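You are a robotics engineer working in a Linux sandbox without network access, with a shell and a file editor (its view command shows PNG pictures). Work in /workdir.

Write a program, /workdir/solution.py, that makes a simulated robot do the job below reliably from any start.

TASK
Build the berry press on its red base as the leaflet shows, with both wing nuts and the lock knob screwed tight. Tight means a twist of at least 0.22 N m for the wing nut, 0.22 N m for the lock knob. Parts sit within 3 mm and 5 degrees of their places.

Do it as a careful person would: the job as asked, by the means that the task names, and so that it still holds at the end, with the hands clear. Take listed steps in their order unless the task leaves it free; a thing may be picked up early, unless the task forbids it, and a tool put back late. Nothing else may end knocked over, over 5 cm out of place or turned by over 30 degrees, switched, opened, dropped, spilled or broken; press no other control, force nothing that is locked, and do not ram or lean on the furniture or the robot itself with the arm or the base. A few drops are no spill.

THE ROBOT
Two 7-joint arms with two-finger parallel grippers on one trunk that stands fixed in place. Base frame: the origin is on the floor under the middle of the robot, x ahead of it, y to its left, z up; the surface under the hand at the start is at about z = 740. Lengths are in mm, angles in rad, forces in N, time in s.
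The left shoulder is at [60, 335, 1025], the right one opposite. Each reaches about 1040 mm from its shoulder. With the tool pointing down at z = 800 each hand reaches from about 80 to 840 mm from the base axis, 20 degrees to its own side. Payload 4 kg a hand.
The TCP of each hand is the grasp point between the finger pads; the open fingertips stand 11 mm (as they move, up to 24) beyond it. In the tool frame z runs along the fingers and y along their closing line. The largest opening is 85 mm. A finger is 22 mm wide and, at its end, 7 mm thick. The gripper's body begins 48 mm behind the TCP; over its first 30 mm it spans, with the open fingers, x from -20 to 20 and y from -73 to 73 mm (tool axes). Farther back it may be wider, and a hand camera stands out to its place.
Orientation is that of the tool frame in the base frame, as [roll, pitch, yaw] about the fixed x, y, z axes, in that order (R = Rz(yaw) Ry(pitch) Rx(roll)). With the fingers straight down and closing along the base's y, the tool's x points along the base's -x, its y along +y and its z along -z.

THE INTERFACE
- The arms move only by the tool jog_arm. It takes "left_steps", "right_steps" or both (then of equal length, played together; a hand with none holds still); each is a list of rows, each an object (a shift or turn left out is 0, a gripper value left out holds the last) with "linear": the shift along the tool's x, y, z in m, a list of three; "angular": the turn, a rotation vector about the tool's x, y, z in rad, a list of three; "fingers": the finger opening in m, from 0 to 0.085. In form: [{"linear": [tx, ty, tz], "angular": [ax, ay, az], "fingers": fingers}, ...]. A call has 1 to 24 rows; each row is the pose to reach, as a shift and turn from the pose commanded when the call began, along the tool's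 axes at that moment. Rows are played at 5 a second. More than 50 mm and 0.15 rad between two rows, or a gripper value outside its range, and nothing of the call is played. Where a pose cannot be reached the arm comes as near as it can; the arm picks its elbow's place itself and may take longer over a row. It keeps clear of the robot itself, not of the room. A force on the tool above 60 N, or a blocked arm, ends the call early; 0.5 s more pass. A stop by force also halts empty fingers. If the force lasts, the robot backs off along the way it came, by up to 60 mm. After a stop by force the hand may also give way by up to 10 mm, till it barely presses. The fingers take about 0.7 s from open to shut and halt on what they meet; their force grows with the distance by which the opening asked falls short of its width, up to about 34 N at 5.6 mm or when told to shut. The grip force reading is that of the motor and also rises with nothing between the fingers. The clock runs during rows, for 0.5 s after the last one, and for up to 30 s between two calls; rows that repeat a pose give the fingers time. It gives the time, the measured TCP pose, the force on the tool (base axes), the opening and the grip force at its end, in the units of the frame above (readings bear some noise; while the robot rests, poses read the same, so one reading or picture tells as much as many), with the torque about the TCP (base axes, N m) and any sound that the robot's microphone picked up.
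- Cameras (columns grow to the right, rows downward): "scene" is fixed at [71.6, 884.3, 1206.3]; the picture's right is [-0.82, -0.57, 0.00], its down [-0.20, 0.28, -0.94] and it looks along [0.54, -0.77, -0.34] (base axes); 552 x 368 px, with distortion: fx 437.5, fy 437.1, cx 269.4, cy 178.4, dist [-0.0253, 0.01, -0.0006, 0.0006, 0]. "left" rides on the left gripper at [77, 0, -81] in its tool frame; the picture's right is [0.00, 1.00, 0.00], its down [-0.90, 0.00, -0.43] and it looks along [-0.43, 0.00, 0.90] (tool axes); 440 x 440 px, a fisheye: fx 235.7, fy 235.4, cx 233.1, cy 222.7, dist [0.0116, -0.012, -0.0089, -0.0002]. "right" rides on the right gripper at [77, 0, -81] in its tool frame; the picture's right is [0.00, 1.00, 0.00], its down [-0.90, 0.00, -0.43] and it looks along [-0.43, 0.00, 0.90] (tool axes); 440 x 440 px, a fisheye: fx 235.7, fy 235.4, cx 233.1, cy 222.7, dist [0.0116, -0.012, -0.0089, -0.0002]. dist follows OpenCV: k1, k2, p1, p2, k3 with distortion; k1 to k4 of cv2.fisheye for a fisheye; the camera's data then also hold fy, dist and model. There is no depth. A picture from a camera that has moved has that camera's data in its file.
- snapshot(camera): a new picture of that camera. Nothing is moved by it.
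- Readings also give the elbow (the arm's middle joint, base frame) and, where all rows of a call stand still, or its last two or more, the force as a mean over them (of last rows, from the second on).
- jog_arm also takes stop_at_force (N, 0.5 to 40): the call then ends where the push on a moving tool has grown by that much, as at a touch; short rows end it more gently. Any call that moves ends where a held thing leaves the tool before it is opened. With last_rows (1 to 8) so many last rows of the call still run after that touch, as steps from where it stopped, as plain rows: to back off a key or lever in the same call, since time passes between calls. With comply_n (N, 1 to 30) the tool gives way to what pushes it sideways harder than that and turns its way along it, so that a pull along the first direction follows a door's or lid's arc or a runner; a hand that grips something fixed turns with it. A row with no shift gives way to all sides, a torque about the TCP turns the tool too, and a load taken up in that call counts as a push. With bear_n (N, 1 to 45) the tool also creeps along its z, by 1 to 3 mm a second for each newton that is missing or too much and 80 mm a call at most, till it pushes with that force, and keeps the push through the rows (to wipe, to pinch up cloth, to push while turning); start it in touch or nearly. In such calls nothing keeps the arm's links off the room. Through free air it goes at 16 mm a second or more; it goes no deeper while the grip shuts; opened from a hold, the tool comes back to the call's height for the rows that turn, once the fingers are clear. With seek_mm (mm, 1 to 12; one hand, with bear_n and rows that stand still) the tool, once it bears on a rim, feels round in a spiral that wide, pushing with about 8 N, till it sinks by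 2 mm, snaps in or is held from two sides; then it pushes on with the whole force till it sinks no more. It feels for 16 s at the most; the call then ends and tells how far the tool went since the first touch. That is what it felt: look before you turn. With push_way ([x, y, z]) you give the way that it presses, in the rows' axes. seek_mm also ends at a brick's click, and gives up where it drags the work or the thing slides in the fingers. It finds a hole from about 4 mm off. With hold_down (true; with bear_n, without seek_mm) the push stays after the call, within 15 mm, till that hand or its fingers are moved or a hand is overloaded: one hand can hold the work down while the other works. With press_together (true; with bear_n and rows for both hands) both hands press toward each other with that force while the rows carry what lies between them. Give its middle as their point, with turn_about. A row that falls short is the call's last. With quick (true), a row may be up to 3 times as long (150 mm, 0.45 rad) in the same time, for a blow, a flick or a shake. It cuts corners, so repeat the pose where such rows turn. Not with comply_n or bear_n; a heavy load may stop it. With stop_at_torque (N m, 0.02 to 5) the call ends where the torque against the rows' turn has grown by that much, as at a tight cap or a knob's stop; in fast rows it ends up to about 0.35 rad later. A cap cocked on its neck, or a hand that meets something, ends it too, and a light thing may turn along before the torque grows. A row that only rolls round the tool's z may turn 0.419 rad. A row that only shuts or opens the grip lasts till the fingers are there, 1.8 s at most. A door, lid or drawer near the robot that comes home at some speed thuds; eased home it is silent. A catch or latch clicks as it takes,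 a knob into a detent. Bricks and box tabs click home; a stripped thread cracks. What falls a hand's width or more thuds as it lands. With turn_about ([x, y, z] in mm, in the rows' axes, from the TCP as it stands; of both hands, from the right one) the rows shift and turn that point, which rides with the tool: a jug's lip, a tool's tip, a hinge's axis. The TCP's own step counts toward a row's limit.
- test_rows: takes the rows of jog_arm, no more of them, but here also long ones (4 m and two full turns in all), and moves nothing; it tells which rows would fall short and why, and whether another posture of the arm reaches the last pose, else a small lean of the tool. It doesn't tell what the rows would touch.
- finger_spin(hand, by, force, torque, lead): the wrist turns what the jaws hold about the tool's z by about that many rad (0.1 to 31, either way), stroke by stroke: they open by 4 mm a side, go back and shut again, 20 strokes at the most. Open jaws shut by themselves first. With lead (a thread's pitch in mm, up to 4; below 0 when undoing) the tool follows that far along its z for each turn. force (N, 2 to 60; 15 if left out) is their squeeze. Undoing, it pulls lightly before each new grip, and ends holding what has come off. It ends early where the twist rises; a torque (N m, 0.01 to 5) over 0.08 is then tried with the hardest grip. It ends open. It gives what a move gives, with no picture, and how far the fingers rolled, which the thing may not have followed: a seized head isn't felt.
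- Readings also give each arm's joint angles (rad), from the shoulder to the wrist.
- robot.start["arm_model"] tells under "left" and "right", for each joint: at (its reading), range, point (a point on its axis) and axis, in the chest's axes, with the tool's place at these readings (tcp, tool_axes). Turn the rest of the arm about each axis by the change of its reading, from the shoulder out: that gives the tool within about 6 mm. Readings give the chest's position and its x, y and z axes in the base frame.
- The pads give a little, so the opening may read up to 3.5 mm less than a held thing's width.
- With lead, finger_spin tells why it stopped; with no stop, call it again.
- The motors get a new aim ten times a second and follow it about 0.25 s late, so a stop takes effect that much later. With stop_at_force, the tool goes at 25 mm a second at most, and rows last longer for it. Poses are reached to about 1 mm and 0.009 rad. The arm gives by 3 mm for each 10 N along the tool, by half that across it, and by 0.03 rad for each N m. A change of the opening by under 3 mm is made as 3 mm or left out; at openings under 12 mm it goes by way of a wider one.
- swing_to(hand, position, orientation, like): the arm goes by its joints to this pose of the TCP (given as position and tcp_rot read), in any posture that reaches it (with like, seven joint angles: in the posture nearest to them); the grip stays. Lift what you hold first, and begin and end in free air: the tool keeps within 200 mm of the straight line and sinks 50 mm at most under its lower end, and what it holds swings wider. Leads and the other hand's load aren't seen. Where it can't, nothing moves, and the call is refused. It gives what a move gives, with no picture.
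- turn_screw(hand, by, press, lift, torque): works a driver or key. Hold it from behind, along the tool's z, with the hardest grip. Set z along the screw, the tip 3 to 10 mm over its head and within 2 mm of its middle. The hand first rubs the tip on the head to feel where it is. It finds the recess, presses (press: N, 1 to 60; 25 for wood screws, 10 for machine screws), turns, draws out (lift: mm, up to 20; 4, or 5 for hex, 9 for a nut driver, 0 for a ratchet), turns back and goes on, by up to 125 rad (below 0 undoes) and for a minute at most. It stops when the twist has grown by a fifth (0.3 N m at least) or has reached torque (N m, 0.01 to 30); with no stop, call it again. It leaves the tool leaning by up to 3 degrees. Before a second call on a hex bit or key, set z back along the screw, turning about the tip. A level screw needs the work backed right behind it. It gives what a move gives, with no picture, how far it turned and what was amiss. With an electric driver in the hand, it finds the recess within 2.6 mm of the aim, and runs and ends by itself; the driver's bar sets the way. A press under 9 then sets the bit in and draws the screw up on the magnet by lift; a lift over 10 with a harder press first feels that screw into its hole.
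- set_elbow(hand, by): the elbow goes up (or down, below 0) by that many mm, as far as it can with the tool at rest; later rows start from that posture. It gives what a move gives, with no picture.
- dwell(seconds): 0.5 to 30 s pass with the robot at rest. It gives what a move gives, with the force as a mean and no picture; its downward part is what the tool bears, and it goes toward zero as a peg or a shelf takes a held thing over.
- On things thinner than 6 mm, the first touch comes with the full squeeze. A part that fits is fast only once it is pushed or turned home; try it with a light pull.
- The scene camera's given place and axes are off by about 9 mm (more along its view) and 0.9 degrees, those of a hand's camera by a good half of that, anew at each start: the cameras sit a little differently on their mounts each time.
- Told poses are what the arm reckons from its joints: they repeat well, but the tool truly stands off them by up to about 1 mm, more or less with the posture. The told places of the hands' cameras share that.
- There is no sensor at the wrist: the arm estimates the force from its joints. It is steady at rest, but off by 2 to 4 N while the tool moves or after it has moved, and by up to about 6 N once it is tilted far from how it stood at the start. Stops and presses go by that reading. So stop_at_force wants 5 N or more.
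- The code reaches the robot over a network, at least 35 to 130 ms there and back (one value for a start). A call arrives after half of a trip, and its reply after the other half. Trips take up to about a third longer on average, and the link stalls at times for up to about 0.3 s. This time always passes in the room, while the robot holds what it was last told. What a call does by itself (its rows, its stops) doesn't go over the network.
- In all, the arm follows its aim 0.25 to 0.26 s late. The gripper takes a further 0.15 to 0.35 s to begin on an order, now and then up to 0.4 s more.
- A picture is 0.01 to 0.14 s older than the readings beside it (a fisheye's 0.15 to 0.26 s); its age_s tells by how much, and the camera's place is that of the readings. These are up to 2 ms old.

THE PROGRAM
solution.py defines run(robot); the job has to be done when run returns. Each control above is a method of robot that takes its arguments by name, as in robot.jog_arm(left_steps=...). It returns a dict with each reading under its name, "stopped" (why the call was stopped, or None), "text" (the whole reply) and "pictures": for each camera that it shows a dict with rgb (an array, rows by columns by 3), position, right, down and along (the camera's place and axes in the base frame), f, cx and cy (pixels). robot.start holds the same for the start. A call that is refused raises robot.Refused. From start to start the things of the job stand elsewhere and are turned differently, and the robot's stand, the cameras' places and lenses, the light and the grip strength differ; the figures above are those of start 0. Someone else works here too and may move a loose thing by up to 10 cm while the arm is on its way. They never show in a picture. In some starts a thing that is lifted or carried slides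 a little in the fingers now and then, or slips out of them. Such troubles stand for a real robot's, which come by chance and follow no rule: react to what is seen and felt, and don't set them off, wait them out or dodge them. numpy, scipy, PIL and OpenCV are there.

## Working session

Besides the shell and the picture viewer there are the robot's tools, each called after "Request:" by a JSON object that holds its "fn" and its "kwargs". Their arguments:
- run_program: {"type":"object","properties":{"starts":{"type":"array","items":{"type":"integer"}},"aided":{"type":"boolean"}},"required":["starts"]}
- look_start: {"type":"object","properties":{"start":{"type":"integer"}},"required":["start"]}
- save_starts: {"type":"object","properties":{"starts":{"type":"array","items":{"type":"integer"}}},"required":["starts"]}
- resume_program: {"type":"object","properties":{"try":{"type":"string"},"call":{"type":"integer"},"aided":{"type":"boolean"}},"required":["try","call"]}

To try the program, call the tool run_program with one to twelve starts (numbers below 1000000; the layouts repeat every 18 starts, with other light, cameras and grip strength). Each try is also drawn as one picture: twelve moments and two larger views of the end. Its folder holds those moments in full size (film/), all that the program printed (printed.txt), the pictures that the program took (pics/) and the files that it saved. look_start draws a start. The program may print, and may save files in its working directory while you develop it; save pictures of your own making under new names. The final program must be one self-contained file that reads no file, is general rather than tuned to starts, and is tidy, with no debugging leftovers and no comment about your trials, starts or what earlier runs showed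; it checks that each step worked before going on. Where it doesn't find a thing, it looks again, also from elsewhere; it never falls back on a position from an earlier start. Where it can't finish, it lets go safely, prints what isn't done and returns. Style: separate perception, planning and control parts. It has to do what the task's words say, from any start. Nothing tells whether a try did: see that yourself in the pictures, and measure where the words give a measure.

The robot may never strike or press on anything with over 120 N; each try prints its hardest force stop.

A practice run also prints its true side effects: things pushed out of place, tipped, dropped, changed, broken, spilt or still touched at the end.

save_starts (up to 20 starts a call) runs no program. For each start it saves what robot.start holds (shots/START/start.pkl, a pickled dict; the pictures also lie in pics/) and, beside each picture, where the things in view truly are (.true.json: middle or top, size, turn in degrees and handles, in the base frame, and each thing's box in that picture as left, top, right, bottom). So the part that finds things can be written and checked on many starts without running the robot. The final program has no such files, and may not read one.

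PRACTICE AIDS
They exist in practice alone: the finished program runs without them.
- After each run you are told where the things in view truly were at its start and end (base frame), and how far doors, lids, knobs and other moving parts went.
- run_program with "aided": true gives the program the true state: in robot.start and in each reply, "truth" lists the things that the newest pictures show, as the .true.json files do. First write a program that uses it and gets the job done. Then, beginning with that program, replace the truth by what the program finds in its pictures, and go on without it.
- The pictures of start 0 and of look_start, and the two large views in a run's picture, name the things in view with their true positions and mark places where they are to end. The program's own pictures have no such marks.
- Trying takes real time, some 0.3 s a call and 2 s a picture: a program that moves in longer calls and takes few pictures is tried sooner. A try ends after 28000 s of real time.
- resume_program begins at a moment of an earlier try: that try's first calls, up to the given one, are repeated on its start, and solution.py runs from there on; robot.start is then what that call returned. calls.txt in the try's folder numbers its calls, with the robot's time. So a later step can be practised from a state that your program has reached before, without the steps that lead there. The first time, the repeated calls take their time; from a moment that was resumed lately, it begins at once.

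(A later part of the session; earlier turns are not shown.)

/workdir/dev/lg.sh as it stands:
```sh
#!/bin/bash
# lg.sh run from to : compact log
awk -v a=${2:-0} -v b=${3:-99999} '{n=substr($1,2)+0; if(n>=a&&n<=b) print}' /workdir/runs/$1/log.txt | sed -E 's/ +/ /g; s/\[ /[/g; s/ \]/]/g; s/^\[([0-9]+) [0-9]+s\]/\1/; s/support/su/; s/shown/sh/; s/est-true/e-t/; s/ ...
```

Request:
{"fn": "run_program", "kwargs": {"starts": [4026,4027,4028,4029,4030,4031,4017,4018,4020,4024,4033,4041]}}

```text
start 4026: the program ran to its end; ended at 1933 s after 1138 calls; force stops 2, the hardest at 74 N; side effects: none; picture: runs/024_start4026/film.png
truly, at the start (base frame, mm): berry press base middle [705.0, 143.0, 849.0], turned 178.0 degrees; oak stave middle [526.0, 615.0, 746.0], turned 11.0 degrees; oak stave middle [491.0, 237.0, 746.0], turned 77.0 degrees; oak stave middle [638.0, 535.0, 746.0], turned -21.0 degrees; oak stave middle [672.0, 496.0, 752.0], turned -82.0 degrees; oak stave middle [849.0, 502.0, 746.0], turned 113.0 degrees; oak stave middle [712.0, 212.0, 746.0], turned 24.0 degrees; oak stave middle [780.0, 483.0, 751.0], turned -136.0 degrees; oak stave middle [819.0, 377.0, 751.0], turned 180.0 degrees; basket hoop middle [500.0, 375.0, 751.0], turned -85.0 degrees; sieve sleeve middle [496.0, 89.0, 802.0], turned 124.0 degrees; wooden plunger middle [765.0, -68.0, 804.0], turned -156.0 degrees; press crossbar middle [524.0, -295.0, 789.0], turned -95.0 degrees; press handle middle [594.0, -64.0, 749.0], turned -88.0 degrees; wing nut middle [587.0, -352.0, 749.0], turned 34.0 degrees; wing nut middle [517.0, -43.0, 749.0], turned 65.0 degrees
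truly, at the end (base frame, mm): berry press base middle [705.0, 143.0, 849.0], turned 178.0 degrees; oak stave middle [743.0, 90.0, 837.0], turned -47.0 degrees; oak stave middle [666.0, 173.0, 837.0], turned -47.0 degrees; oak stave middle [648.0, 134.0, 837.0], turned -2.0 degrees; oak stave middle [707.0, 188.0, 837.0], turned 88.0 degrees; oak stave middle [762.0, 129.0, 837.0], turned -2.0 degrees; oak stave middle [747.0, 170.0, 837.0], turned 43.0 degrees; oak stave middle [703.0, 74.0, 837.0], turned -92.0 degrees; oak stave middle [663.0, 93.0, 837.0], turned 43.0 degrees; basket hoop middle [705.0, 132.0, 886.0], turned 125.0 degrees; sieve sleeve middle [704.0, 131.0, 842.0], turned 107.0 degrees; wooden plunger middle [704.0, 132.0, 844.0], turned -142.0 degrees; press crossbar middle [705.0, 132.0, 963.0], turned -2.0 degrees; press handle middle [705.0, 132.0, 993.0], turned -2.0 degrees; wing nut middle [599.0, 135.0, 958.0], turned 131.0 degrees; wing nut middle [811.0, 127.0, 958.0], turned -12.0 degrees
stave does not go in | halted on way (None) | stave is not where it was | turns 6.2 | turns 6.2 | turns 6.6 | 1933s

start 4027: the program ran to its end; ended at 1751 s after 1012 calls; force stops 0; side effects: none; picture: runs/024_start4027/film.png
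truly, at the start (base frame, mm): berry press base middle [613.0, -30.0, 849.0], turned -90.0 degrees; oak stave middle [483.0, 439.0, 746.0], turned -105.0 degrees; oak stave middle [752.0, 14.0, 746.0], turned -157.0 degrees; oak stave middle [688.0, 132.0, 746.0], turned 177.0 degrees; oak stave middle [806.0, 124.0, 746.0], turned -58.0 degrees; oak stave middle [501.0, 391.0, 746.0], turned -176.0 degrees; oak stave middle [664.0, 456.0, 746.0], turned -140.0 degrees; oak stave middle [441.0, 318.0, 746.0], turned -12.0 degrees; oak stave middle [414.0, 237.0, 746.0], turned -153.0 degrees; basket hoop middle [533.0, 188.0, 751.0], turned -93.0 degrees; sieve sleeve middle [700.0, -302.0, 802.0], turned -142.0 degrees; wooden plunger middle [768.0, -458.0, 804.0], turned -84.0 degrees; press crossbar middle [442.0, -103.0, 789.0], turned -97.0 degrees; press handle middle [767.0, -138.0, 749.0], turned 83.0 degrees; wing nut middle [610.0, -477.0, 749.0], turned -161.0 degrees; wing nut middle [542.0, -195.0, 749.0], turned -92.0 degrees
truly, at the end (base frame, mm): berry press base middle [613.0, -30.0, 849.0], turned -90.0 degrees; oak stave middle [665.0, 10.0, 837.0], turned -135.0 degrees; oak stave middle [625.0, 27.0, 837.0], turned -90.0 degrees; oak stave middle [585.0, -71.0, 837.0], turned 45.0 degrees; oak stave middle [585.0, 10.0, 837.0], turned -45.0 degrees; oak stave middle [568.0, -30.0, 837.0], turned -1.0 degrees; oak stave middle [625.0, -87.0, 837.0], turned 90.0 degrees; basket hoop middle [624.0, -30.0, 886.0], turned -66.0 degrees; sieve sleeve middle [625.0, -30.0, 842.0], turned -55.0 degrees; wooden plunger middle [625.0, -30.0, 844.0], turned -51.0 degrees; press crossbar middle [624.0, -29.0, 963.0], turned 90.0 degrees; press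 handle middle [624.0, -30.0, 993.0], turned 90.0 degrees; wing nut middle [625.0, 76.0, 958.0], turned 63.0 degrees; wing nut middle [625.0, -136.0, 958.0], turned 46.0 degrees; lock knob middle [624.0, -29.0, 1017.0], turned -12.0 degrees; crossbar rest middle [475.0, -320.0, 753.0], turned -90.0 degrees
turns 6.2 | turns 6.2 | turns 6.6 | 1751s

start 4028: the program ran to its end; ended at 1711 s after 1012 calls; force stops 0; side effects: none; picture: runs/024_start4028/film.png
truly, at the start (base frame, mm): berry press base middle [627.0, -90.0, 849.0], turned -89.0 degrees; oak stave middle [464.0, 443.0, 746.0], turned -12.0 degrees; oak stave middle [586.0, 381.0, 746.0], turned -151.0 degrees; oak stave middle [718.0, 322.0, 746.0], turned -165.0 degrees; oak stave middle [473.0, -59.0, 746.0], turned 80.0 degrees; oak stave middle [816.0, 148.0, 746.0], turned 169.0 degrees; oak stave middle [556.0, 83.0, 746.0], turned 90.0 degrees; oak stave middle [840.0, 294.0, 746.0], turned -47.0 degrees; oak stave middle [671.0, 67.0, 746.0], turned 123.0 degrees; basket hoop middle [529.0, 199.0, 751.0], turned 172.0 degrees; sieve sleeve middle [713.0, -286.0, 802.0], turned -17.0 degrees; wooden plunger middle [782.0, -432.0, 804.0], turned 33.0 degrees; press crossbar middle [384.0, -271.0, 755.0], turned 93.0 degrees; press handle middle [663.0, -566.0, 749.0], turned 22.0 degrees; wing nut middle [786.0, -96.0, 749.0], turned -71.0 degrees; wing nut middle [659.0, -397.0, 749.0], turned -175.0 degrees
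truly, at the end (base frame, mm): berry press base middle [627.0, -90.0, 849.0], turned -90.0 degrees; oak stave middle [581.0, -90.0, 837.0], turned 1.0 degrees; oak stave middle [598.0, -50.0, 837.0], turned -45.0 degrees; oak stave middle [678.0, -49.0, 837.0], turned -135.0 degrees; oak stave middle [599.0, -130.0, 837.0], turned -135.0 degrees; oak stave middle [638.0, -33.0, 837.0], turned 91.0 degrees; basket hoop middle [638.0, -89.0, 886.0], turned 142.0 degrees; sieve sleeve middle [639.0, -90.0, 842.0], turned 12.0 degrees; wooden plunger middle [638.0, -90.0, 844.0], turned 71.0 degrees; press crossbar middle [638.0, -90.0, 963.0], turned -89.0 degrees; press handle middle [638.0, -90.0, 993.0], turned 90.0 degrees; wing nut middle [637.0, 16.0, 958.0], turned 92.0 degrees; wing nut middle [639.0, -196.0, 958.0], turned 132.0 degrees; lock knob middle [638.0, -90.0, 1017.0], turned -103.0 degrees
turns 6.2 | turns 6.2 | turns 6.6 | 1711s

start 4029: the program ran to its end; ended at 2045 s after 1130 calls; force stops 0; side effects: none; picture: runs/024_start4029/film.png
truly, at the start (base frame, mm): berry press base middle [614.0, 20.0, 849.0], turned -90.0 degrees; oak stave middle [711.0, 462.0, 746.0], turned 139.0 degrees; oak stave middle [804.0, 191.0, 746.0], turned -74.0 degrees; oak stave middle [556.0, 41.0, 746.0], turned -15.0 degrees; oak stave middle [647.0, 165.0, 746.0], turned 113.0 degrees; oak stave middle [496.0, 378.0, 746.0], turned 14.0 degrees; oak stave middle [603.0, 420.0, 746.0], turned 30.0 degrees; oak stave middle [419.0, 138.0, 746.0], turned 172.0 degrees; oak stave middle [729.0, 182.0, 797.0], turned -163.0 degrees; basket hoop middle [520.0, 270.0, 751.0], turned -90.0 degrees; sieve sleeve middle [893.0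, -284.0, 802.0], turned -77.0 degrees; wooden plunger middle [703.0, -441.0, 804.0], turned 69.0 degrees; press crossbar middle [495.0, -387.0, 794.0], turned -76.0 degrees; press handle middle [714.0, -206.0, 749.0], turned 127.0 degrees; wing nut middle [777.0, 68.0, 749.0], turned 49.0 degrees; wing nut middle [627.0, -315.0, 749.0], turned -54.0 degrees
truly, at the end (base frame, mm): berry press base middle [613.0, 20.0, 849.0], turned -90.0 degrees; oak stave middle [585.0, 60.0, 837.0], turned -45.0 degrees; oak stave middle [568.0, 20.0, 837.0], turned 0.0 degrees; oak stave middle [682.0, 20.0, 837.0], turned 180.0 degrees; oak stave middle [584.0, -21.0, 837.0], turned 45.0 degrees; oak stave middle [625.0, -37.0, 837.0], turned 90.0 degrees; oak stave middle [625.0, 77.0, 837.0], turned -90.0 degrees; oak stave middle [665.0, -20.0, 837.0], turned -45.0 degrees; oak stave middle [665.0, 60.0, 837.0], turned -135.0 degrees; basket hoop middle [624.0, 20.0, 886.0], turned 75.0 degrees; sieve sleeve middle [625.0, 20.0, 842.0], turned -27.0 degrees; wooden plunger middle [626.0, 20.0, 844.0], turned 93.0 degrees; press crossbar middle [625.0, 19.0, 963.0], turned 90.0 degrees; press handle middle [625.0, 19.0, 993.0], turned -90.0 degrees; wing nut middle [625.0, -86.0, 958.0], turned 88.0 degrees; wing nut middle [625.0, 126.0, 958.0], turned 29.0 degrees
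grasp of stave failed | grasp of plunger failed | turns 6.3 | wing nut needs another grasp | turns 6.2 | turns 8.3 | 2045s

start 4030: the program ran to its end; ended at 2017 s after 1131 calls; force stops 0; side effects: none; picture: runs/024_start4030/film.png
truly, at the start (base frame, mm): berry press base middle [482.0, 465.0, 849.0], turned -104.0 degrees; oak stave middle [550.0, 803.0, 746.0], turned -166.0 degrees; oak stave middle [465.0, 924.0, 746.0], turned -24.0 degrees; oak stave middle [547.0, 643.0, 746.0], turned 96.0 degrees; oak stave middle [324.0, 933.0, 746.0], turned 99.0 degrees; oak stave middle [207.0, 831.0, 746.0], turned 143.0 degrees; oak stave middle [223.0, 517.0, 746.0], turned -173.0 degrees; oak stave middle [312.0, 609.0, 746.0], turned -103.0 degrees; oak stave middle [610.0, 661.0, 746.0], turned 146.0 degrees; basket hoop middle [111.0, 730.0, 751.0], turned 136.0 degrees; sieve sleeve middle [741.0, 384.0, 802.0], turned -30.0 degrees; wooden plunger middle [949.0, 391.0, 804.0], turned -65.0 degrees; press crossbar middle [654.0, 196.0, 792.0], turned 142.0 degrees; press handle middle [694.0, 286.0, 749.0], turned -61.0 degrees; wing nut middle [865.0, 129.0, 749.0], turned 147.0 degrees; wing nut middle [815.0, 217.0, 749.0], turned 64.0 degrees
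truly, at the end (base frame, mm): berry press base middle [482.0, 465.0, 849.0], turned -104.0 degrees; oak stave middle [543.0, 492.0, 837.0], turned -149.0 degrees; oak stave middle [507.0, 518.0, 837.0], turned 76.0 degrees; oak stave middle [464.0, 511.0, 837.0], turned -60.0 degrees; oak stave middle [480.0, 407.0, 837.0], turned 76.0 degrees; oak stave middle [445.0, 433.0, 837.0], turned -149.0 degrees; oak stave middle [438.0, 476.0, 837.0], turned -14.0 degrees; oak stave middle [523.0, 414.0, 837.0], turned -59.0 degrees; basket hoop middle [492.0, 463.0, 886.0], turned 92.0 degrees; sieve sleeve middle [493.0, 463.0, 842.0], turned 3.0 degrees; wooden plunger middle [494.0, 463.0, 844.0], turned -139.0 degrees; press crossbar middle [493.0, 463.0, 963.0], turned 76.0 degrees; press handle middle [493.0, 463.0, 993.0], turned -104.0 degrees; wing nut middle [468.0, 360.0, 958.0], turned 83.0 degrees; wing nut middle [519.0, 565.0, 958.0], turned -66.0 degrees; lock knob middle [493.0, 463.0, 1017.0], turned 5.0 degrees
turns 6.2 | wing nut is not seated | turns 6.2 | turns 6.6 | 2017s

start 4031: the program ran to its end; ended at 1779 s after 1006 calls; force stops 0; side effects: none; picture: runs/024_start4031/film.png
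truly, at the start (base frame, mm): berry press base middle [528.0, -10.0, 849.0], turned -88.0 degrees; oak stave middle [809.0, 150.0, 746.0], turned 69.0 degrees; oak stave middle [699.0, 14.0, 746.0], turned -74.0 degrees; oak stave middle [500.0, 437.0, 746.0], turned 107.0 degrees; oak stave middle [848.0, 373.0, 746.0], turned 80.0 degrees; oak stave middle [689.0, 18.0, 758.0], turned -82.0 degrees; oak stave middle [676.0, 137.0, 746.0], turned -145.0 degrees; oak stave middle [567.0, 337.0, 746.0], turned -110.0 degrees; oak stave middle [648.0, 372.0, 753.0], turned -94.0 degrees; basket hoop middle [501.0, 213.0, 751.0], turned -95.0 degrees; sieve sleeve middle [755.0, -197.0, 802.0], turned 30.0 degrees; wooden plunger middle [775.0, -469.0, 804.0], turned 22.0 degrees; press crossbar middle [521.0, -314.0, 789.0], turned 13.0 degrees; press handle middle [799.0, 4.0, 749.0], turned -100.0 degrees; wing nut middle [750.0, -372.0, 749.0], turned 99.0 degrees; wing nut middle [542.0, -551.0, 749.0], turned 90.0 degrees
truly, at the end (base frame, mm): berry press base middle [528.0, -10.0, 849.0], turned -88.0 degrees; oak stave middle [498.0, 29.0, 837.0], turned -43.0 degrees; oak stave middle [537.0, 47.0, 837.0], turned -88.0 degrees; oak stave middle [541.0, -67.0, 837.0], turned 92.0 degrees; oak stave middle [482.0, -12.0, 837.0], turned 2.0 degrees; oak stave middle [596.0, -8.0, 837.0], turned 2.0 degrees; oak stave middle [578.0, 32.0, 837.0], turned -133.0 degrees; oak stave middle [581.0, -49.0, 837.0], turned 137.0 degrees; oak stave middle [500.0, -52.0, 837.0], turned 46.0 degrees; basket hoop middle [539.0, -10.0, 886.0], turned -153.0 degrees; sieve sleeve middle [539.0, -10.0, 842.0], turned 104.0 degrees; wooden plunger middle [540.0,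 -10.0, 844.0], turned 71.0 degrees; press crossbar middle [538.0, -10.0, 963.0], turned 92.0 degrees; press handle middle [538.0, -10.0, 993.0], turned -88.0 degrees; wing nut middle [543.0, -116.0, 958.0], turned 71.0 degrees; wing nut middle [535.0, 96.0, 958.0], turned 91.0 degrees
stave did not come up | turns 6.3 | turns 6.2 | turns 6.6 | 1779s

start 4017: the program ran to its end; ended at 2037 s after 1123 calls; force stops 0; side effects: none; picture: runs/024_start4017/film.png
truly, at the start (base frame, mm): berry press base middle [613.0, -30.0, 849.0], turned -90.0 degrees; oak stave middle [604.0, 462.0, 746.0], turned 118.0 degrees; oak stave middle [490.0, 353.0, 746.0], turned 74.0 degrees; oak stave middle [439.0, 43.0, 746.0], turned 108.0 degrees; oak stave middle [850.0, 302.0, 746.0], turned 160.0 degrees; oak stave middle [754.0, 46.0, 746.0], turned -139.0 degrees; oak stave middle [659.0, 135.0, 751.0], turned 90.0 degrees; oak stave middle [740.0, -47.0, 746.0], turned -126.0 degrees; oak stave middle [487.0, -27.0, 746.0], turned 141.0 degrees; basket hoop middle [507.0, 198.0, 751.0], turned 90.0 degrees; sieve sleeve middle [869.0, -280.0, 802.0], turned -156.0 degrees; wooden plunger middle [720.0, -406.0, 804.0], turned -106.0 degrees; press crossbar middle [493.0, -312.0, 799.0], turned -88.0 degrees; press handle middle [582.0, -241.0, 749.0], turned -90.0 degrees; wing nut middle [700.0, -237.0, 749.0], turned -33.0 degrees; wing nut middle [640.0, -314.0, 749.0], turned -31.0 degrees
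truly, at the end (base frame, mm): berry press base middle [614.0, -30.0, 849.0], turned -90.0 degrees; oak stave middle [585.0, -71.0, 837.0], turned 45.0 degrees; oak stave middle [625.0, 27.0, 837.0], turned -90.0 degrees; oak stave middle [625.0, -87.0, 837.0], turned 90.0 degrees; oak stave middle [568.0, -30.0, 837.0], turned 0.0 degrees; oak stave middle [585.0, 10.0, 837.0], turned -45.0 degrees; basket hoop middle [624.0, -30.0, 886.0], turned 30.0 degrees; sieve sleeve middle [625.0, -30.0, 842.0], turned -151.0 degrees; wooden plunger middle [626.0, -31.0, 844.0], turned -68.0 degrees; press crossbar middle [624.0, -30.0, 963.0], turned 90.0 degrees; press handle middle [624.0, -31.0, 993.0], turned -91.0 degrees; wing nut middle [625.0, -136.0, 958.0], turned -16.0 degrees; wing nut middle [625.0, 76.0, 958.0], turned 64.0 degrees; lock knob middle [624.0, -30.0, 1017.0], turned -24.0 degrees
SLIP | something is in way at stave | halted on way (it found no way the | turns 6.3 | turns 6.2 | turns 6.6 | 2037s

start 4018: the program ran to its end; ended at 2806 s after 1551 calls; force stops 0; side effects: bp handle on the floor; picture: runs/024_start4018/film.png
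truly, at the start (base frame, mm): berry press base middle [659.0, -105.0, 849.0], turned -95.0 degrees; oak stave middle [656.0, 321.0, 746.0], turned 141.0 degrees; oak stave middle [439.0, 24.0, 746.0], turned -56.0 degrees; oak stave middle [488.0, 403.0, 746.0], turned -138.0 degrees; oak stave middle [755.0, 41.0, 746.0], turned -72.0 degrees; oak stave middle [584.0, 389.0, 746.0], turned -10.0 degrees; oak stave middle [832.0, 199.0, 746.0], turned 82.0 degrees; oak stave middle [771.0, 361.0, 746.0], turned -108.0 degrees; oak stave middle [696.0, 76.0, 746.0], turned 97.0 degrees; basket hoop middle [502.0, 182.0, 751.0], turned -89.0 degrees; sieve sleeve middle [643.0, -334.0, 802.0], turned 100.0 degrees; wooden plunger middle [557.0, -485.0, 804.0], turned -84.0 degrees; press crossbar middle [449.0, -269.0, 792.0], turned -80.0 degrees; press handle middle [554.0, -586.0, 749.0], turned -169.0 degrees; wing nut middle [546.0, -355.0, 749.0], turned -61.0 degrees; wing nut middle [781.0, -359.0, 749.0], turned -83.0 degrees
truly, at the end (base frame, mm): berry press base middle [659.0, -104.0, 849.0], turned -95.0 degrees; oak stave middle [634.0, -62.0, 837.0], turned -50.0 degrees; oak stave middle [613.0, -100.0, 838.0], turned -5.0 degrees; oak stave middle [676.0, -49.0, 837.0], turned -95.0 degrees; oak stave middle [715.0, -69.0, 837.0], turned -140.0 degrees; basket hoop middle [669.0, -103.0, 887.0], turned -94.0 degrees; sieve sleeve middle [671.0, -106.0, 842.0], turned -158.0 degrees; press crossbar middle [670.0, -106.0, 963.0], turned 85.0 degrees; press handle middle [210.0, -385.0, 9.0], turned 156.0 degrees; wing nut middle [680.0, 0.0, 958.0], turned 36.0 degrees; lock knob middle [470.0, 298.0, 754.0], turned -15.0 degrees
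STUCK a handle is nowhere to be seen
SLIP | turns 6.3 | turns 6.2 | handle does not go in | handle is not seated | handle did not come up | halted on way (None) | handle does not go in | handle is not seated | 2806s

start 4020: the program ran to its end; ended at 2219 s after 1277 calls; force stops 0; side effects: none; picture: runs/024_start4020/film.png
truly, at the start (base frame, mm): berry press base middle [664.0, -64.0, 849.0], turned 15.0 degrees; oak stave middle [851.0, 290.0, 746.0], turned -44.0 degrees; oak stave middle [554.0, 164.0, 763.0], turned 6.0 degrees; oak stave middle [718.0, 372.0, 746.0], turned 138.0 degrees; oak stave middle [623.0, 320.0, 797.0], turned -93.0 degrees; oak stave middle [542.0, 457.0, 746.0], turned 56.0 degrees; oak stave middle [830.0, 160.0, 746.0], turned -80.0 degrees; oak stave middle [756.0, 341.0, 754.0], turned -44.0 degrees; oak stave middle [813.0, 179.0, 758.0], turned 95.0 degrees; basket hoop middle [521.0, 159.0, 751.0], turned -94.0 degrees; sieve sleeve middle [721.0, -288.0, 802.0], turned -167.0 degrees; wooden plunger middle [778.0, -413.0, 804.0], turned -163.0 degrees; press crossbar middle [459.0, -246.0, 793.0], turned -99.0 degrees; press handle middle [592.0, -300.0, 749.0], turned 108.0 degrees; wing nut middle [540.0, -493.0, 749.0], turned -14.0 degrees; wing nut middle [726.0, -500.0, 749.0], turned -1.0 degrees
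truly, at the end (base frame, mm): berry press base middle [665.0, -63.0, 849.0], turned 13.0 degrees; oak stave middle [633.0, -100.0, 837.0], turned -121.0 degrees; oak stave middle [711.0, -82.0, 837.0], turned -32.0 degrees; oak stave middle [615.0, -22.0, 837.0], turned -32.0 degrees; oak stave middle [650.0, 3.0, 837.0], turned -77.0 degrees; oak stave middle [693.0, -4.0, 837.0], turned -122.0 degrees; oak stave middle [676.0, -107.0, 837.0], turned 102.0 degrees; basket hoop middle [663.0, -51.0, 886.0], turned -96.0 degrees; sieve sleeve middle [662.0, -52.0, 842.0], turned -126.0 degrees; wooden plunger middle [663.0, -53.0, 844.0], turned -123.0 degrees; press crossbar middle [662.0, -52.0, 963.0], turned -167.0 degrees; press handle middle [662.0, -53.0, 993.0], turned 13.0 degrees; wing nut middle [766.0, -28.0, 958.0], turned 136.0 degrees; wing nut middle [560.0, -76.0, 958.0], turned -150.0 degrees; lock knob middle [662.0, -52.0, 1017.0], turned -130.0 degrees
grasp of stave failed | stave did not come up | turns 9.6 DOUBT | wing nut is not screwed home | turns 10.2 | SLIP | grasp of wing nut failed | turns 6.2 | turns 6.6 | 2219s

start 4024: the program ran to its end; ended at 1682 s after 1015 calls; force stops 0; side effects: none; picture: runs/024_start4024/film.png
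truly, at the start (base frame, mm): berry press base middle [429.0, -514.0, 849.0], turned -43.0 degrees; oak stave middle [880.0, -241.0, 797.0], turned 127.0 degrees; oak stave middle [774.0, -272.0, 751.0], turned -70.0 degrees; oak stave middle [680.0, -91.0, 746.0], turned -29.0 degrees; oak stave middle [798.0, -506.0, 746.0], turned 103.0 degrees; oak stave middle [604.0, -348.0, 746.0], turned -96.0 degrees; oak stave middle [466.0, -332.0, 746.0], turned -29.0 degrees; oak stave middle [646.0, -563.0, 746.0], turned 93.0 degrees; oak stave middle [907.0, -383.0, 746.0], turned -127.0 degrees; basket hoop middle [577.0, -253.0, 751.0], turned 57.0 degrees; sieve sleeve middle [365.0, -716.0, 802.0], turned -157.0 degrees; wooden plunger middle [383.0, -903.0, 804.0], turned -144.0 degrees; press crossbar middle [125.0, -777.0, 755.0], turned -153.0 degrees; press handle middle [562.0, -673.0, 749.0], turned -171.0 degrees; wing nut middle [465.0, -810.0, 749.0], turned -63.0 degrees; wing nut middle [193.0, -893.0, 749.0], turned 169.0 degrees
truly, at the end (base frame, mm): berry press base middle [429.0, -515.0, 849.0], turned -43.0 degrees; oak stave middle [479.0, -545.0, 837.0], turned 137.0 degrees; oak stave middle [494.0, -504.0, 837.0], turned -178.0 degrees; oak stave middle [439.0, -563.0, 837.0], turned 92.0 degrees; oak stave middle [476.0, -465.0, 837.0], turned -133.0 degrees; oak stave middle [380.0, -508.0, 837.0], turned 2.0 degrees; oak stave middle [398.0, -548.0, 837.0], turned 47.0 degrees; oak stave middle [435.0, -450.0, 837.0], turned -88.0 degrees; oak stave middle [395.0, -467.0, 837.0], turned 137.0 degrees; basket hoop middle [437.0, -507.0, 886.0], turned 73.0 degrees; sieve sleeve middle [436.0, -506.0, 842.0], turned 139.0 degrees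; wooden plunger middle [436.0, -508.0, 844.0], turned 173.0 degrees; press crossbar middle [436.0, -506.0, 963.0], turned -43.0 degrees; press handle middle [436.0, -506.0, 993.0], turned -43.0 degrees; wing nut middle [514.0, -579.0, 958.0], turned 91.0 degrees; wing nut middle [359.0, -434.0, 958.0], turned -29.0 degrees
turns 6.2 | turns 6.2 | turns 6.6 | 1682s

start 4033: the program ran to its end; ended at 1720 s after 987 calls; force stops 0; side effects: none; picture: runs/024_start4033/film.png
truly, at the start (base frame, mm): berry press base middle [628.0, 1.0, 849.0], turned 0.0 degrees; oak stave middle [430.0, 110.0, 746.0], turned -19.0 degrees; oak stave middle [592.0, 162.0, 746.0], turned 98.0 degrees; oak stave middle [466.0, 455.0, 746.0], turned -45.0 degrees; oak stave middle [558.0, 229.0, 769.0], turned 179.0 degrees; oak stave middle [785.0, 186.0, 746.0], turned 125.0 degrees; oak stave middle [775.0, 441.0, 746.0], turned -149.0 degrees; oak stave middle [623.0, 539.0, 746.0], turned 49.0 degrees; oak stave middle [593.0, 418.0, 746.0], turned 85.0 degrees; basket hoop middle [527.0, 283.0, 751.0], turned -91.0 degrees; sieve sleeve middle [751.0, -161.0, 802.0], turned 92.0 degrees; wooden plunger middle [839.0, -323.0, 804.0], turned 46.0 degrees; press crossbar middle [470.0, -217.0, 797.0], turned -89.0 degrees; press handle middle [604.0, -235.0, 749.0], turned -62.0 degrees; wing nut middle [727.0, -352.0, 749.0], turned -25.0 degrees; wing nut middle [589.0, -379.0, 749.0], turned 122.0 degrees
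truly, at the end (base frame, mm): berry press base middle [628.0, 2.0, 849.0], turned 0.0 degrees; oak stave middle [571.0, 13.0, 837.0], turned 0.0 degrees; oak stave middle [668.0, 54.0, 837.0], turned 45.0 degrees; oak stave middle [668.0, -27.0, 837.0], turned 135.0 degrees; oak stave middle [628.0, -44.0, 837.0], turned -90.0 degrees; oak stave middle [627.0, 70.0, 837.0], turned -90.0 degrees; oak stave middle [588.0, -28.0, 837.0], turned 45.0 degrees; oak stave middle [587.0, 53.0, 837.0], turned -45.0 degrees; oak stave middle [684.0, 14.0, 837.0], turned -180.0 degrees; basket hoop middle [627.0, 13.0, 886.0], turned -76.0 degrees; sieve sleeve middle [627.0, 13.0, 842.0], turned 115.0 degrees; wooden plunger middle [626.0, 12.0, 844.0], turned 95.0 degrees; press crossbar middle [629.0, 13.0, 963.0], turned -179.0 degrees; press handle middle [629.0, 14.0, 993.0], turned -179.0 degrees; wing nut middle [522.0, 12.0, 958.0], turned 157.0 degrees; wing nut middle [734.0, 14.0, 958.0], turned 128.0 degrees
something is in way at stave | turns 6.2 | turns 6.2 | turns 6.3 | 1720s

start 4041: the program ran to its end; ended at 1679 s after 975 calls; force stops 0; side effects: none; picture: runs/024_start4041/film.png
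truly, at the start (base frame, mm): berry press base middle [675.0, 88.0, 849.0], turned -179.0 degrees; oak stave middle [490.0, 480.0, 746.0], turned 84.0 degrees; oak stave middle [577.0, 547.0, 746.0], turned -1.0 degrees; oak stave middle [491.0, 55.0, 746.0], turned 167.0 degrees; oak stave middle [653.0, 400.0, 797.0], turned 69.0 degrees; oak stave middle [558.0, 409.0, 746.0], turned -116.0 degrees; oak stave middle [612.0, 443.0, 746.0], turned 26.0 degrees; oak stave middle [844.0, 311.0, 746.0], turned 3.0 degrees; oak stave middle [757.0, 279.0, 778.0], turned 9.0 degrees; basket hoop middle [468.0, 294.0, 751.0], turned -106.0 degrees; sieve sleeve middle [662.0, -196.0, 802.0], turned 93.0 degrees; wooden plunger middle [632.0, -372.0, 804.0], turned 93.0 degrees; press crossbar middle [475.0, -253.0, 799.0], turned -84.0 degrees; press handle middle [549.0, -163.0, 749.0], turned 88.0 degrees; wing nut middle [486.0, -88.0, 749.0], turned 14.0 degrees; wing nut middle [699.0, -86.0, 749.0], turned -41.0 degrees
truly, at the end (base frame, mm): berry press base middle [675.0, 88.0, 849.0], turned -179.0 degrees; oak stave middle [674.0, 133.0, 837.0], turned -89.0 degrees; oak stave middle [732.0, 77.0, 837.0], turned -179.0 degrees; oak stave middle [715.0, 117.0, 837.0], turned 46.0 degrees; oak stave middle [635.0, 116.0, 837.0], turned 136.0 degrees; oak stave middle [619.0, 75.0, 837.0], turned 1.0 degrees; oak stave middle [636.0, 35.0, 837.0], turned 46.0 degrees; oak stave middle [716.0, 37.0, 837.0], turned 136.0 degrees; oak stave middle [676.0, 19.0, 837.0], turned 91.0 degrees; basket hoop middle [675.0, 76.0, 886.0], turned 150.0 degrees; sieve sleeve middle [674.0, 76.0, 842.0], turned 80.0 degrees; wooden plunger middle [673.0, 77.0, 844.0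], turned 129.0 degrees; press crossbar middle [676.0, 77.0, 963.0], turned 1.0 degrees; press handle middle [675.0, 77.0, 993.0], turned -179.0 degrees; wing nut middle [569.0, 75.0, 958.0], turned -59.0 degrees; wing nut middle [781.0, 78.0, 958.0], turned 133.0 degrees
stave did not come up | turns 6.2 | turns 6.3 | turns 6.6 | 1679s
```

```bash
cd /workdir; grep -n "STATE" runs/024_start4018/log.txt | tail -3; n=$(grep "STATE wing" runs/024_start4018/log.txt | tail -1 | sed -E 's/^\[([0-9]+).*/\1/'); dev/lg.sh 024_start4018 $n | head -70
```

```text
183:[713 1222s] STATE crossbar cpu 144
199:[838 1486s] STATE wing nut cpu 152
216:[982 1769s] STATE wing nut cpu 158
982 press su 0.64 sh 0.51 moved [-1 -0.1 0.4] no truth
982 on thread score 0.70 sh 1.00 moved [1.5 0.1 -6] no truth
982 STATE wing nut cpu 158
982 FETCH handle at [553.4 -585.9 749.3] right tilt 24 w 23.0 cost 1.4 direct True moves 2 [0 0 3]
986 confirm moved 1.0 turn 0.0 no truth
996 in hand su 0.70 sh 0.82 moved [0.4 0.2 -1.3] turn [0 0.2 0.6] no truth
1000 in hand su 0.68 sh 0.82 moved [0.1 0.3 -0.3] turn [-0 0 -0.1] no truth
1000 press su 0.60 sh 0.35 moved [-0.4 -3.9 0.2] no truth
1003 SEEK 4 it sank and bears again, or i
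1006 in hand su 0.67 sh 0.82 moved [0.1 -0.1 -0.1] turn [-0 -0 -0.1] no truth
1010 in hand su 0.70 sh 0.82 moved [-0.1 0.1 -0] turn [0 0 -0] no truth
1010 press su 0.60 sh 0.38 moved [0.5 -0.2 0.3] no truth
1013 SEEK 6 it sank and bears again, or i
1016 in hand su 0.69 sh 0.82 moved [0.1 -0.1 -0] turn [0 -0 -0] no truth
1020 in hand su 0.72 sh 0.82 moved [0.1 0.2 0.1] turn [0 0 -0] no truth
1020 press su 0.63 sh 0.34 moved [-0.4 -0.8 0.4] no truth
1023 SEEK 8 it sank and bears again, or i
1026 in hand su 0.69 sh 0.82 moved [-0.1 0 -0.1] turn [0 -0 0] no truth
1027 MISHAP the handle does not go in
1032 in hand su 0.69 sh 0.82 moved [-0.1 -0 -0.2] turn [-0 0 -0.1] no truth
1032 press su 0.62 sh 0.37 moved [0.3 -1.1 0.6] no truth
1035 SEEK 4 it sank and bears again, or i
1038 in hand su 0.66 sh 0.82 moved [0.1 -0 0.1] turn [0 0 0] no truth
1042 in hand su 0.69 sh 0.82 moved [0.1 -0 0.1] turn [0 0 0.1] no truth
1042 press su 0.58 sh 0.45 moved [-0.5 -0.1 0.2] no truth
1045 SEEK 6 it sank and bears again, or i
1048 in hand su 0.68 sh 0.76 moved [0 0.2 -0.2] turn [-0 -0.1 -0.1] no truth
1048 release at [669.1 -106.5 994.8] tool tilt 25 F [2.1, -0.3, 2.4]
1054 on seat su 0.76 sh 0.98 views 1 misfit 1.17 moved [0.8 6.2 0.8] no truth
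1060 on seat su 0.66 sh 0.97 views 3 misfit 1.11 moved [0.5 6.1 0.4] no truth
1060 MISHAP the handle is not seated
1060 FETCH handle at [669.6 -105.8 993.6] right tilt 72 w 7.6 cost 1.9 direct True moves 2 [20 0 3]
1068 confirm moved 2.0 turn 0.5 no truth
1076 MISHAP the handle did not come up
1076 SEARCH NEAR [670.9 -107.2 993.6]
1077 MISHAP halted on the way (None)
1083 missing {'handle': 1}
1083 SEARCH EVERYWHERE handle
1116 missing {}
1116 SEARCH NEAR [831.5 -144.7 749.3]
1131 missing {}
1131 SHOVE handle at [831.6 -144.6 749.3] left tilt 49 slide [-0 -68 0] to [831.6 -204.6 749.3]
1135 confirm moved 1.1 turn 0.1 no truth
1142 SEARCH NEAR [831.6 -204.6 749.3]
1152 missing {}
1152 SHOVE handle at [834 -202.6 749.3] right tilt 49 slide [-0 -108 0] to [834 -302.6 749.3]
1156 confirm moved 1.1 turn 0.4 no truth
1163 SEARCH NEAR [834 -302.6 749.3]
1172 missing {}
1172 SHOVE handle at [836.7 -304.4 749.3] right tilt 49 slide [-118.3 49 0] to [783.1 -272.7 749.3]
1178 confirm moved 2.8 turn 0.3 no truth
1185 SEARCH NEAR [783.1 -272.7 749.3]
1194 missing {}
1194 FETCH handle at [762 -279.9 749.3] right tilt 24 w 23.0 cost -0.7 direct True moves 2 [0 0 3]
1199 confirm moved 1.7 turn 0.0 no truth
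1209 in hand su 0.69 sh 0.84 moved [0.8 0.6 -1.5] turn [-0.1 0.6 0.1] no truth
1213 in hand su 0.69 sh 0.85 moved [1.8 -0.2 3.5] turn [0.5 -0.1 -0.2] no truth
1213 press su 0.60 sh 0.34 moved [-0.1 1.7 0.3] no truth
1216 SEEK 4 it sank and bears again, or i
1219 in hand su 0.72 sh 0.85 moved [-0 -0.1 0] turn [-0.1 -0 -0.2] no truth
1223 in hand su 0.69 sh 0.85 moved [-0.1 0 -0] turn [0 -0 0] no truth
1223 press su 0.64 sh 0.35 moved [-0.2 -3.2 0.2] no truth
1226 SEEK 6 it sank and bears again, or i
1229 in hand su 0.68 sh 0.85 moved [0 0 0.1] turn [0 -0 0.1] no truth
1233 in hand su 0.71 sh 0.85 moved [-0 -0 -0] turn [-0 -0 -0] no truth
1233 press su 0.62 sh 0.44 moved [-0.1 -2.3 0.4] no truth
1236 SEEK 8 it sank and bears again, or i
1239 in hand su 0.72 sh 0.85 moved [0.1 -0 -0.3] turn [-0.1 -0.1 -0.1] no truth
1240 MISHAP the handle does not go in
1245 in hand su 0.69 sh 0.85 moved [0 0 -0.1] turn [-0 0 0] no truth
```

```bash
cd /workdir; cat dev/cl.sh; grep -n -i "force" runs/024_start4026/calls.log | grep -v "stop_at_force" | head; grep -n "MISHAP" runs/024_start4026/log.txt
```

```text
#!/bin/bash
awk -v a=${2:-0} -v b=${3:-99999} '{n=$1+0; if(n>=a&&n<=b) print}' /workdir/runs/$1/calls.log | sed -E "s/ +/ /g; s/\[ /[/g; s/ \]/]/g; s/jog_arm //; s/'//g; s/stop_at_//; s/\.( |\])/\1/g" | grep -v snapshot | cut -c1-${4:-170}
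218:218 349.7 jog_arm  l 13 p[724.2 112.2 908.6] F[ 0.6 -0.5  0. ] M[1.53, 1.21, -0.24] w36.1/29.5 q7 -0.026 stopped in row 8 (left hand): the force on the tool passed its limit at 74 N (the readings are from after the 
228:228 373.6 jog_arm  l 8 p[714.8 121.6 921. ] F[-5.9  4.6  3.2] M[0.42, 0.78, 0.15] w36.1/29.6 q7 0.019 stopped in row 4 (left hand): the force on the tool passed its limit at 73 N (the readings are from after the 
56:[234 395s] MISHAP the stave does not go in
58:[236 402s] MISHAP halted on the way (None)
62:[248 418s] MISHAP the stave is not where it was
```

```bash
cd /workdir; dev/lg.sh 024_start4018 1240 | head -30; dev/cl.sh 024_start4018 996 1080; cat dev/lk.py; cat dev/r12.py
```

```text
1240 MISHAP the handle does not go in
1245 in hand su 0.69 sh 0.85 moved [0 0 -0.1] turn [-0 0 0] no truth
1245 press su 0.68 sh 0.37 moved [-0.3 -4 0.4] no truth
1249 SEEK 4 it sank and bears again, or i
1252 in hand su 0.68 sh 0.86 moved [-0.2 0.3 -0.1] turn [-0.1 -3.2 0.6] no truth
1256 in hand su 0.70 sh 0.85 moved [0 -0.2 -0.1] turn [-0 -0 -0.1] no truth
1256 press su 0.55 sh 0.52 moved [-0.1 -2.4 -0.2] no truth
1260 SEEK 6 it sank and bears again, or i
1263 in hand su 0.64 sh 0.83 moved [-0.7 0.2 0.1] turn [-0.1 -4.1 -0] no truth
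1263 release at [659.2 -122.7 993.8] tool tilt 22 F [0.8, 0.5, 1.6]
1269 on seat su 0.48 sh 0.94 views 1 misfit 1.14 moved [-0.3 3.8 -2.5] no truth
1275 on seat su 0.31 sh 0.98 views 3 misfit 0.19 moved [0.4 -0.3 -0.4] no truth
1275 MISHAP the handle is not seated
1275 SEARCH NEAR [668.6 -122.1 993.1]
1285 missing {'handle': 1}
1285 SEARCH EVERYWHERE handle
1318 missing {'handle': 1}
1318 SEARCH NEAR [657.7 -121.1 850.5]
1328 missing {'handle': 1}
1328 SEARCH NEAR [705 190.1 755.8]
1339 missing {'handle': 1}
1339 SEARCH EVERYWHERE handle
1370 missing {'handle': 1}
1370 SEARCH NEAR [657.7 -121.1 851]
1380 missing {'handle': 1}
1380 SEARCH NEAR [705 190.1 755.8]
1391 missing {'handle': 1}
1391 SEARCH EVERYWHERE handle
1422 missing {'handle': 1}
1422 SEARCH NEAR [657.7 -121.1 851]
996 1788.1 dwell {seconds: 0.5} 
997 1794.5 r 23 p[671.6 -115 1054.3] F[0.1 0.9 0.4] M[0.03, -0.04, -0.01] w23.2/34.2 q7 -1.922 
998 1795.7 dwell {seconds: 0.5} 
1000 1796.9 dwell {seconds: 0.5} 
1001 1798.0 r 1 p[668.7 -117.5 1047.9] F[0.3 0.4 1.3] M[0.1, -0.03, 0.06] w23.2/33.9 q7 -1.906 
1002 1800.0 {force: 10} r 7 p[669.1 -117.3 1042.4] F[0.2 -1.5 10.1] M[0.32, 0.12, 0.11] w23.2/33.7 q7 -1.894 
1003 1802.8 {bear_n: 8, seek_mm: 4, push_way: [0.41, 0.01, 0.91]} r 3 p[668.8 -116.5 1031.4] F[0.2 -0.7 0.9] M[0.4, 0.01, -0.03] w23.2/33.9 q7 -1.883 stopped in row 3 (ri
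1004 1803.9 dwell {seconds: 0.5} 
1006 1805.1 dwell {seconds: 0.5} 
1007 1807.3 r 3 p[669.6 -115.7 1054.2] F[-0.9 -1.1 0.2] M[0.17, -0.13, -0.04] w23.2/34.1 q7 -1.902 
1008 1808.4 dwell {seconds: 0.5} 
1010 1809.7 dwell {seconds: 0.5} 
1011 1810.8 r 1 p[669.6 -117.6 1048.3] F[0.4 -0.2 1.5] M[-0.04, 0.03, 0.14] w23.2/33.8 q7 -1.908 
1012 1812.8 {force: 10} r 7 p[669.4 -118.2 1042.2] F[-1.2 -0.1 8.2] M[0.12, 0.02, 0.08] w23.2/34.2 q7 -1.895 
1013 1816.3 {bear_n: 8, seek_mm: 6, push_way: [0.42, 0.01, 0.91]} r 3 p[670.1 -116.6 1031.3] F[1.1 2.2 2.1] M[-0.14, 0.06, -0.04] w23.2/34.3 q7 -1.894 stopped in row 3 (r
1014 1817.4 dwell {seconds: 0.5} 
1016 1818.7 dwell {seconds: 0.5} 
1017 1820.2 r 3 p[670.4 -116.4 1056.4] F[1.8 -1.5 -1.2] M[0.49, 0.03, 0.17] w23.2/34.0 q7 -1.911 
1018 1821.3 dwell {seconds: 0.5} 
1020 1822.5 dwell {seconds: 0.5} 
1021 1823.6 r 1 p[669.9 -118.2 1048.6] F[1 -1.5 1.4] M[0.46, 0.05, 0.18] w23.2/34.0 q7 -1.901 
1022 1825.6 {force: 10} r 7 p[668.9 -118.7 1042.3] F[-0.4 -0.2 8.5] M[0.31, -0.12, 0.12] w23.2/33.8 q7 -1.892 
1023 1830.8 {bear_n: 8, seek_mm: 8, push_way: [0.42, 0.0, 0.91]} r 3 p[666.4 -114.4 1031.3] F[1.5 -0.6 1.2] M[0.06, -0.03, 0.23] w23.2/33.8 q7 -1.888 stopped in row 3 (ri
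1024 1832.0 dwell {seconds: 0.5} 
1026 1833.3 dwell {seconds: 0.5} 
1027 1834.8 r 3 p[666.6 -114.8 1055.6] F[1.3 -0.9 -0.2] M[0.33, -0.17, 0.15] w23.2/33.9 q7 -1.906 
1028 1836.6 dwell {seconds: 1} 
1029 1837.5 r 1 p[669.5 -117.9 1054.7] F[-0.2 -1 1] M[0.2, -0.08, -0.01] w23.2/33.8 q7 -1.901 
1030 1838.6 dwell {seconds: 0.5} 
1032 1839.8 dwell {seconds: 0.5} 
1033 1841.0 r 1 p[669.5 -119.8 1049.3] F[1.8 -0.2 -0.7] M[0.33, 0.1, 0.14] w23.2/33.8 q7 -1.902 
1034 1843.2 {force: 10} r 7 p[669.2 -119.1 1042.3] F[-0.1 -1.6 3.7] M[0.31, -0.18, -0.04] w23.2/33.5 q7 -1.888 stopped in row 7 (right hand): the force on the tool change
1035 1849.2 {bear_n: 8, seek_mm: 4, push_way: [0.41, 0.01, 0.91]} r 3 p[666.5 -115.4 1031.2] F[0.8 -1.7 2.2] M[0.18, -0.11, -0.03] w22.8/33.7 q7 -1.878 stopped in row 3 (
1036 1850.4 dwell {seconds: 0.5} 
1038 1851.6 dwell {seconds: 0.5} 
1039 1853.1 r 3 p[666.3 -115.5 1055.2] F[1.2 -0.8 0.5] M[0.31, -0.04, 0.11] w22.8/33.5 q7 -1.897 
1040 1854.2 dwell {seconds: 0.5} 
1042 1855.5 dwell {seconds: 0.5} 
1043 1856.9 r 2 p[669 -119.1 1048.7] F[-0.9 1 1] M[-0.15, -0.17, -0.17] w22.8/33.9 q7 -1.892 
1044 1859.3 {force: 10} r 7 p[668.8 -119.6 1042.1] F[0.4 -0.7 1.9] M[0.16, 0.03, -0.05] w22.8/34.3 q7 -1.868 stopped in row 7 (right hand): the force on the tool changed 
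1045 1867.0 {bear_n: 8, seek_mm: 6, push_way: [0.42, 0.01, 0.91]} r 3 p[668.7 -114.5 1013.4] F[2.8 -0.1 2.3] M[0.12, 0.44, 0.06] w22.8/33.4 q7 -1.847 stopped in row 3 (ri
1046 1868.1 dwell {seconds: 0.5} 
1048 1869.4 dwell {seconds: 0.5} 
1049 1871.1 r 2 p[668.8 -114.5 1013.4] F[2.5 -0.1 2.2] M[0.09, 0.43, 0.05] w37.6/0.0 q7 -1.847 
1050 1872.7 {force: 15} r 4 p[667.2 -124.9 1034.8] F[0.7 -0.1 0.2] M[0.16, -0.02, -0.04] w37.6/0.1 q7 -1.847 
1051 1873.7 r 2 p[664.5 -146.6 1081.9] F[0.1 -0.7 0.2] M[0.08, 0.09, 0.0] w37.6/0.1 q7 -1.85 
1052 1874.8 dwell {seconds: 0.5} 
1054 1876.0 dwell {seconds: 0.5} 
1055 1878.6 r 9 p[628.8 -114.7 1114.9] F[1.3 -0.4 1.8] M[0.08, 0.04, -0.05] w85.2/0.0 q7 -1.491 
1056 1880.0 dwell {seconds: 0.5} 
1058 1882.6 r 9 p[572.3 -40.3 1037.4] F[2.1 -0.3 1.3] M[0.15, 0.07, 0.09] w85.2/0.1 q7 -2.365 
1059 1883.7 dwell {seconds: 0.5} 
1061 1893.8 swing_to {hand: right, position: [433.65, 58.56, 809.98]} r 0 p[433.8 58.5 810.1] F[1.8 -1.1 3.4] M[0.27, 0.19, 0.12] w85.2/0.1 q7 -0.883 
1062 1898.9 swing_to {hand: right, position: [466.43, 178.57, 889.77]} r 0 p[466.5 178.3 889.4] F[1.3 -0.5 1.4] M[0.15, 0.04, 0.15] w85.2/0.1 q7 0.627 
1063 1903.9 swing_to {hand: right, position: [585.82, -71.63, 1020.64]} r 0 p[585.4 -71.6 1020.5] F[1 -0.2 2.1] M[0.02, 0.15, 0.28] w85.2/0.1 q7 2.056 
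1064 1904.8 swing_to {hand: right, position: [585.82, -71.68, 1020.64]} r 0 p[585.5 -71.7 1020.3] F[1 -0.1 2.1] M[0.01, 0.14, 0.29] w85.2/0.1 q7 2.056 
1065 1906.6 r 2 p[585.5 -71.7 1020.2] F[1.2 -0.3 2.2] M[0.03, 0.15, 0.29] w17.2/0.1 q7 2.056 
1066 1907.7 dwell {seconds: 0.5} 
1068 1908.9 dwell {seconds: 0.5} 
1069 1910.1 r 1 p[616.3 -75.4 1011.8] F[3.2 -0.8 2.4] M[0.06, 0.28, 0.24] w17.2/0.0 q7 2.044 
1070 1912.2 {force: 12} r 1 p[652.7 -78.4 999.2] F[1.3 -0.9 2] M[0.0, 0.12, 0.38] w17.2/0.0 q7 2.032 
1071 1913.4 {force: 12} r 3 p[659.3 -78.6 998.2] F[2.2 0 2.8] M[-0.13, 0.02, 0.14] w17.2/0.0 q7 2.058 
1072 1914.8 r 2 p[659.2 -78.6 998] F[2.1 -0.7 2.7] M[-0.06, 0.04, 0.23] w8.8/33.2 q7 2.056 
1073 1915.8 r 2 p[659.2 -78.6 998.1] F[2 -0.8 2.7] M[-0.05, 0.03, 0.25] w8.8/34.5 q7 2.056 
1074 1918.0 {force: 25} r 8 p[672.1 -79.3 1008.6] F[-11.6 -3.1 -4.3] M[0.03, -0.04, -0.01] w8.8/33.2 q7 2.112 
1075 1919.7 dwell {seconds: 1} 
1076 1921.6 r 2 p[672.4 -79 1008.4] F[0.4 1.5 1.5] M[-0.2, 0.0, 0.0] w17.6/0.5 q7 2.121 
1077 1925.3 r 14 p[581.7 -106.8 937.1] F[0.9 -0.1 2.8] M[0.02, 0.2, 0.03] w84.8/0.0 q7 2.382 
1078 1929.3 r 16 p[648.8 -253.8 897] F[-0.6 -1.1 2.5] M[-0.14, -0.13, 0.02] w84.8/0.2 q7 2.429 
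1079 1930.4 dwell {seconds: 0.5} 
from data import *
import sol
from sol import *
KINDS={k.name:k for k in [*STOCK,LEAFLET,TABLE]}
def looks(run):
    d=glob.glob(f'/workdir/runs/{run}')[0]; out=[]
    with open(d+'/looks.pkl','rb') as f:
        while True:
            try: L=pickle.load(f)
            except EOFError: break
            v=View.__new__(View); v.__dict__.update(L['view']); v.rgb=cv2.imdecode(v.rgb,1); v.margin=0.; L['view']=v
            L['things']=[Thing(KINDS[t[0]],t[1]) for t in L['things']]; out.append(L)
    return out
def true_of(L,kind,near):
    c=[t for t in L['truth'] if NAMES.get(t['name'].split()[-1])==kind.name]
    return min(c,key=lambda t:norm(t['centre']-near)) if c else None
def sheet(ims,cols,name):
    while len(ims)%cols: ims.append(0*ims[0])
    cv2.imwrite('/workdir/view/'+name+'.png',np.vstack([np.hstack(ims[i:i+cols]) for i in range(0,len(ims),cols)]))
def label(im,s): cv2.putText(im,str(s),(4,16),0,.5,(0,255,255),1,cv2.LINE_AA); return im
def state(run,call=10**9):
    d=glob.glob(f'/workdir/runs/{run}')[0]
    n=max(k for k in (int(f.split('_')[-1][:-4]) for f in glob.glob(d+'/state_*.pkl')) if k<=call)
    st=pickle.load(open(f'{d}/state_{n}.pkl','rb')); st['T']=[]
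    for nme,T,su,co,sh in st['things']:
        t=Thing(KINDS[nme],T); t.support,t.colour,t.shown=su,co,sh; st['T'].append(t)
    st['tab']=Thing(TABLE,st['table']); return st
def pics(run,a,b,st,width=85):
    """views of the pictures between two calls"""
    d=glob.glob(f'/workdir/runs/{run}')[0]; out=[]
    rows=[l.split() for l in open(d+'/calls.log') if ' snapshot ' in l]
    files=sorted((int(f.split('/')[-1].split('_')[0]),f) for f in glob.glob(d+'/pics/*.json') if 'true' not in f)
    for r,(n,f) in zip(rows,[x for x in files if x[0]]):
        n=int(r[0])
        if a<=n<=b:
            p=json.load(open(f)); p['rgb']=cv2.imread(f[:-4]+'png')[...,::-1].copy(); side='left' in f.split('/')[-1]
            tool=told_pose(p)@inverse(CAMERA); v=View(p,tool@st['arms'][1-side][0],[(width,tool)]); v.gain=st['arms'][1-side][1]; v.balance(st['table']); v.n=n; out.append(v)
    return out
from lk import *
cv2.setNumThreads(1)
for s in (3020,3074,3056,4024,3034,3052):
  for L in [L for L in looks(f'022_start{s}') if L['load']][:1]:
    v=L['view']; tool=L['tool']; T=tool@L['load'][1]; pinch=carry(tool,pivot(CROSSBAR,inverse(L['load'][1]),10)); t0=time.process_time()
    t=fit_in_hand(CROSSBAR,T,tool,pinch,v,L['things'],1.2)
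    G=inverse(t.pose)@tool
    print(s,L['call'],'support',round(t.support,2),'tilt',np.degrees(np.arccos(t.pose[2,2])).round(),'tip',carry(G,Z*fingertip(10)),'tool z',G[:3,2],'low',carry(t.pose,CROSSBAR.corners)[:,2].min().round(1),time.process_time()-t0)
```

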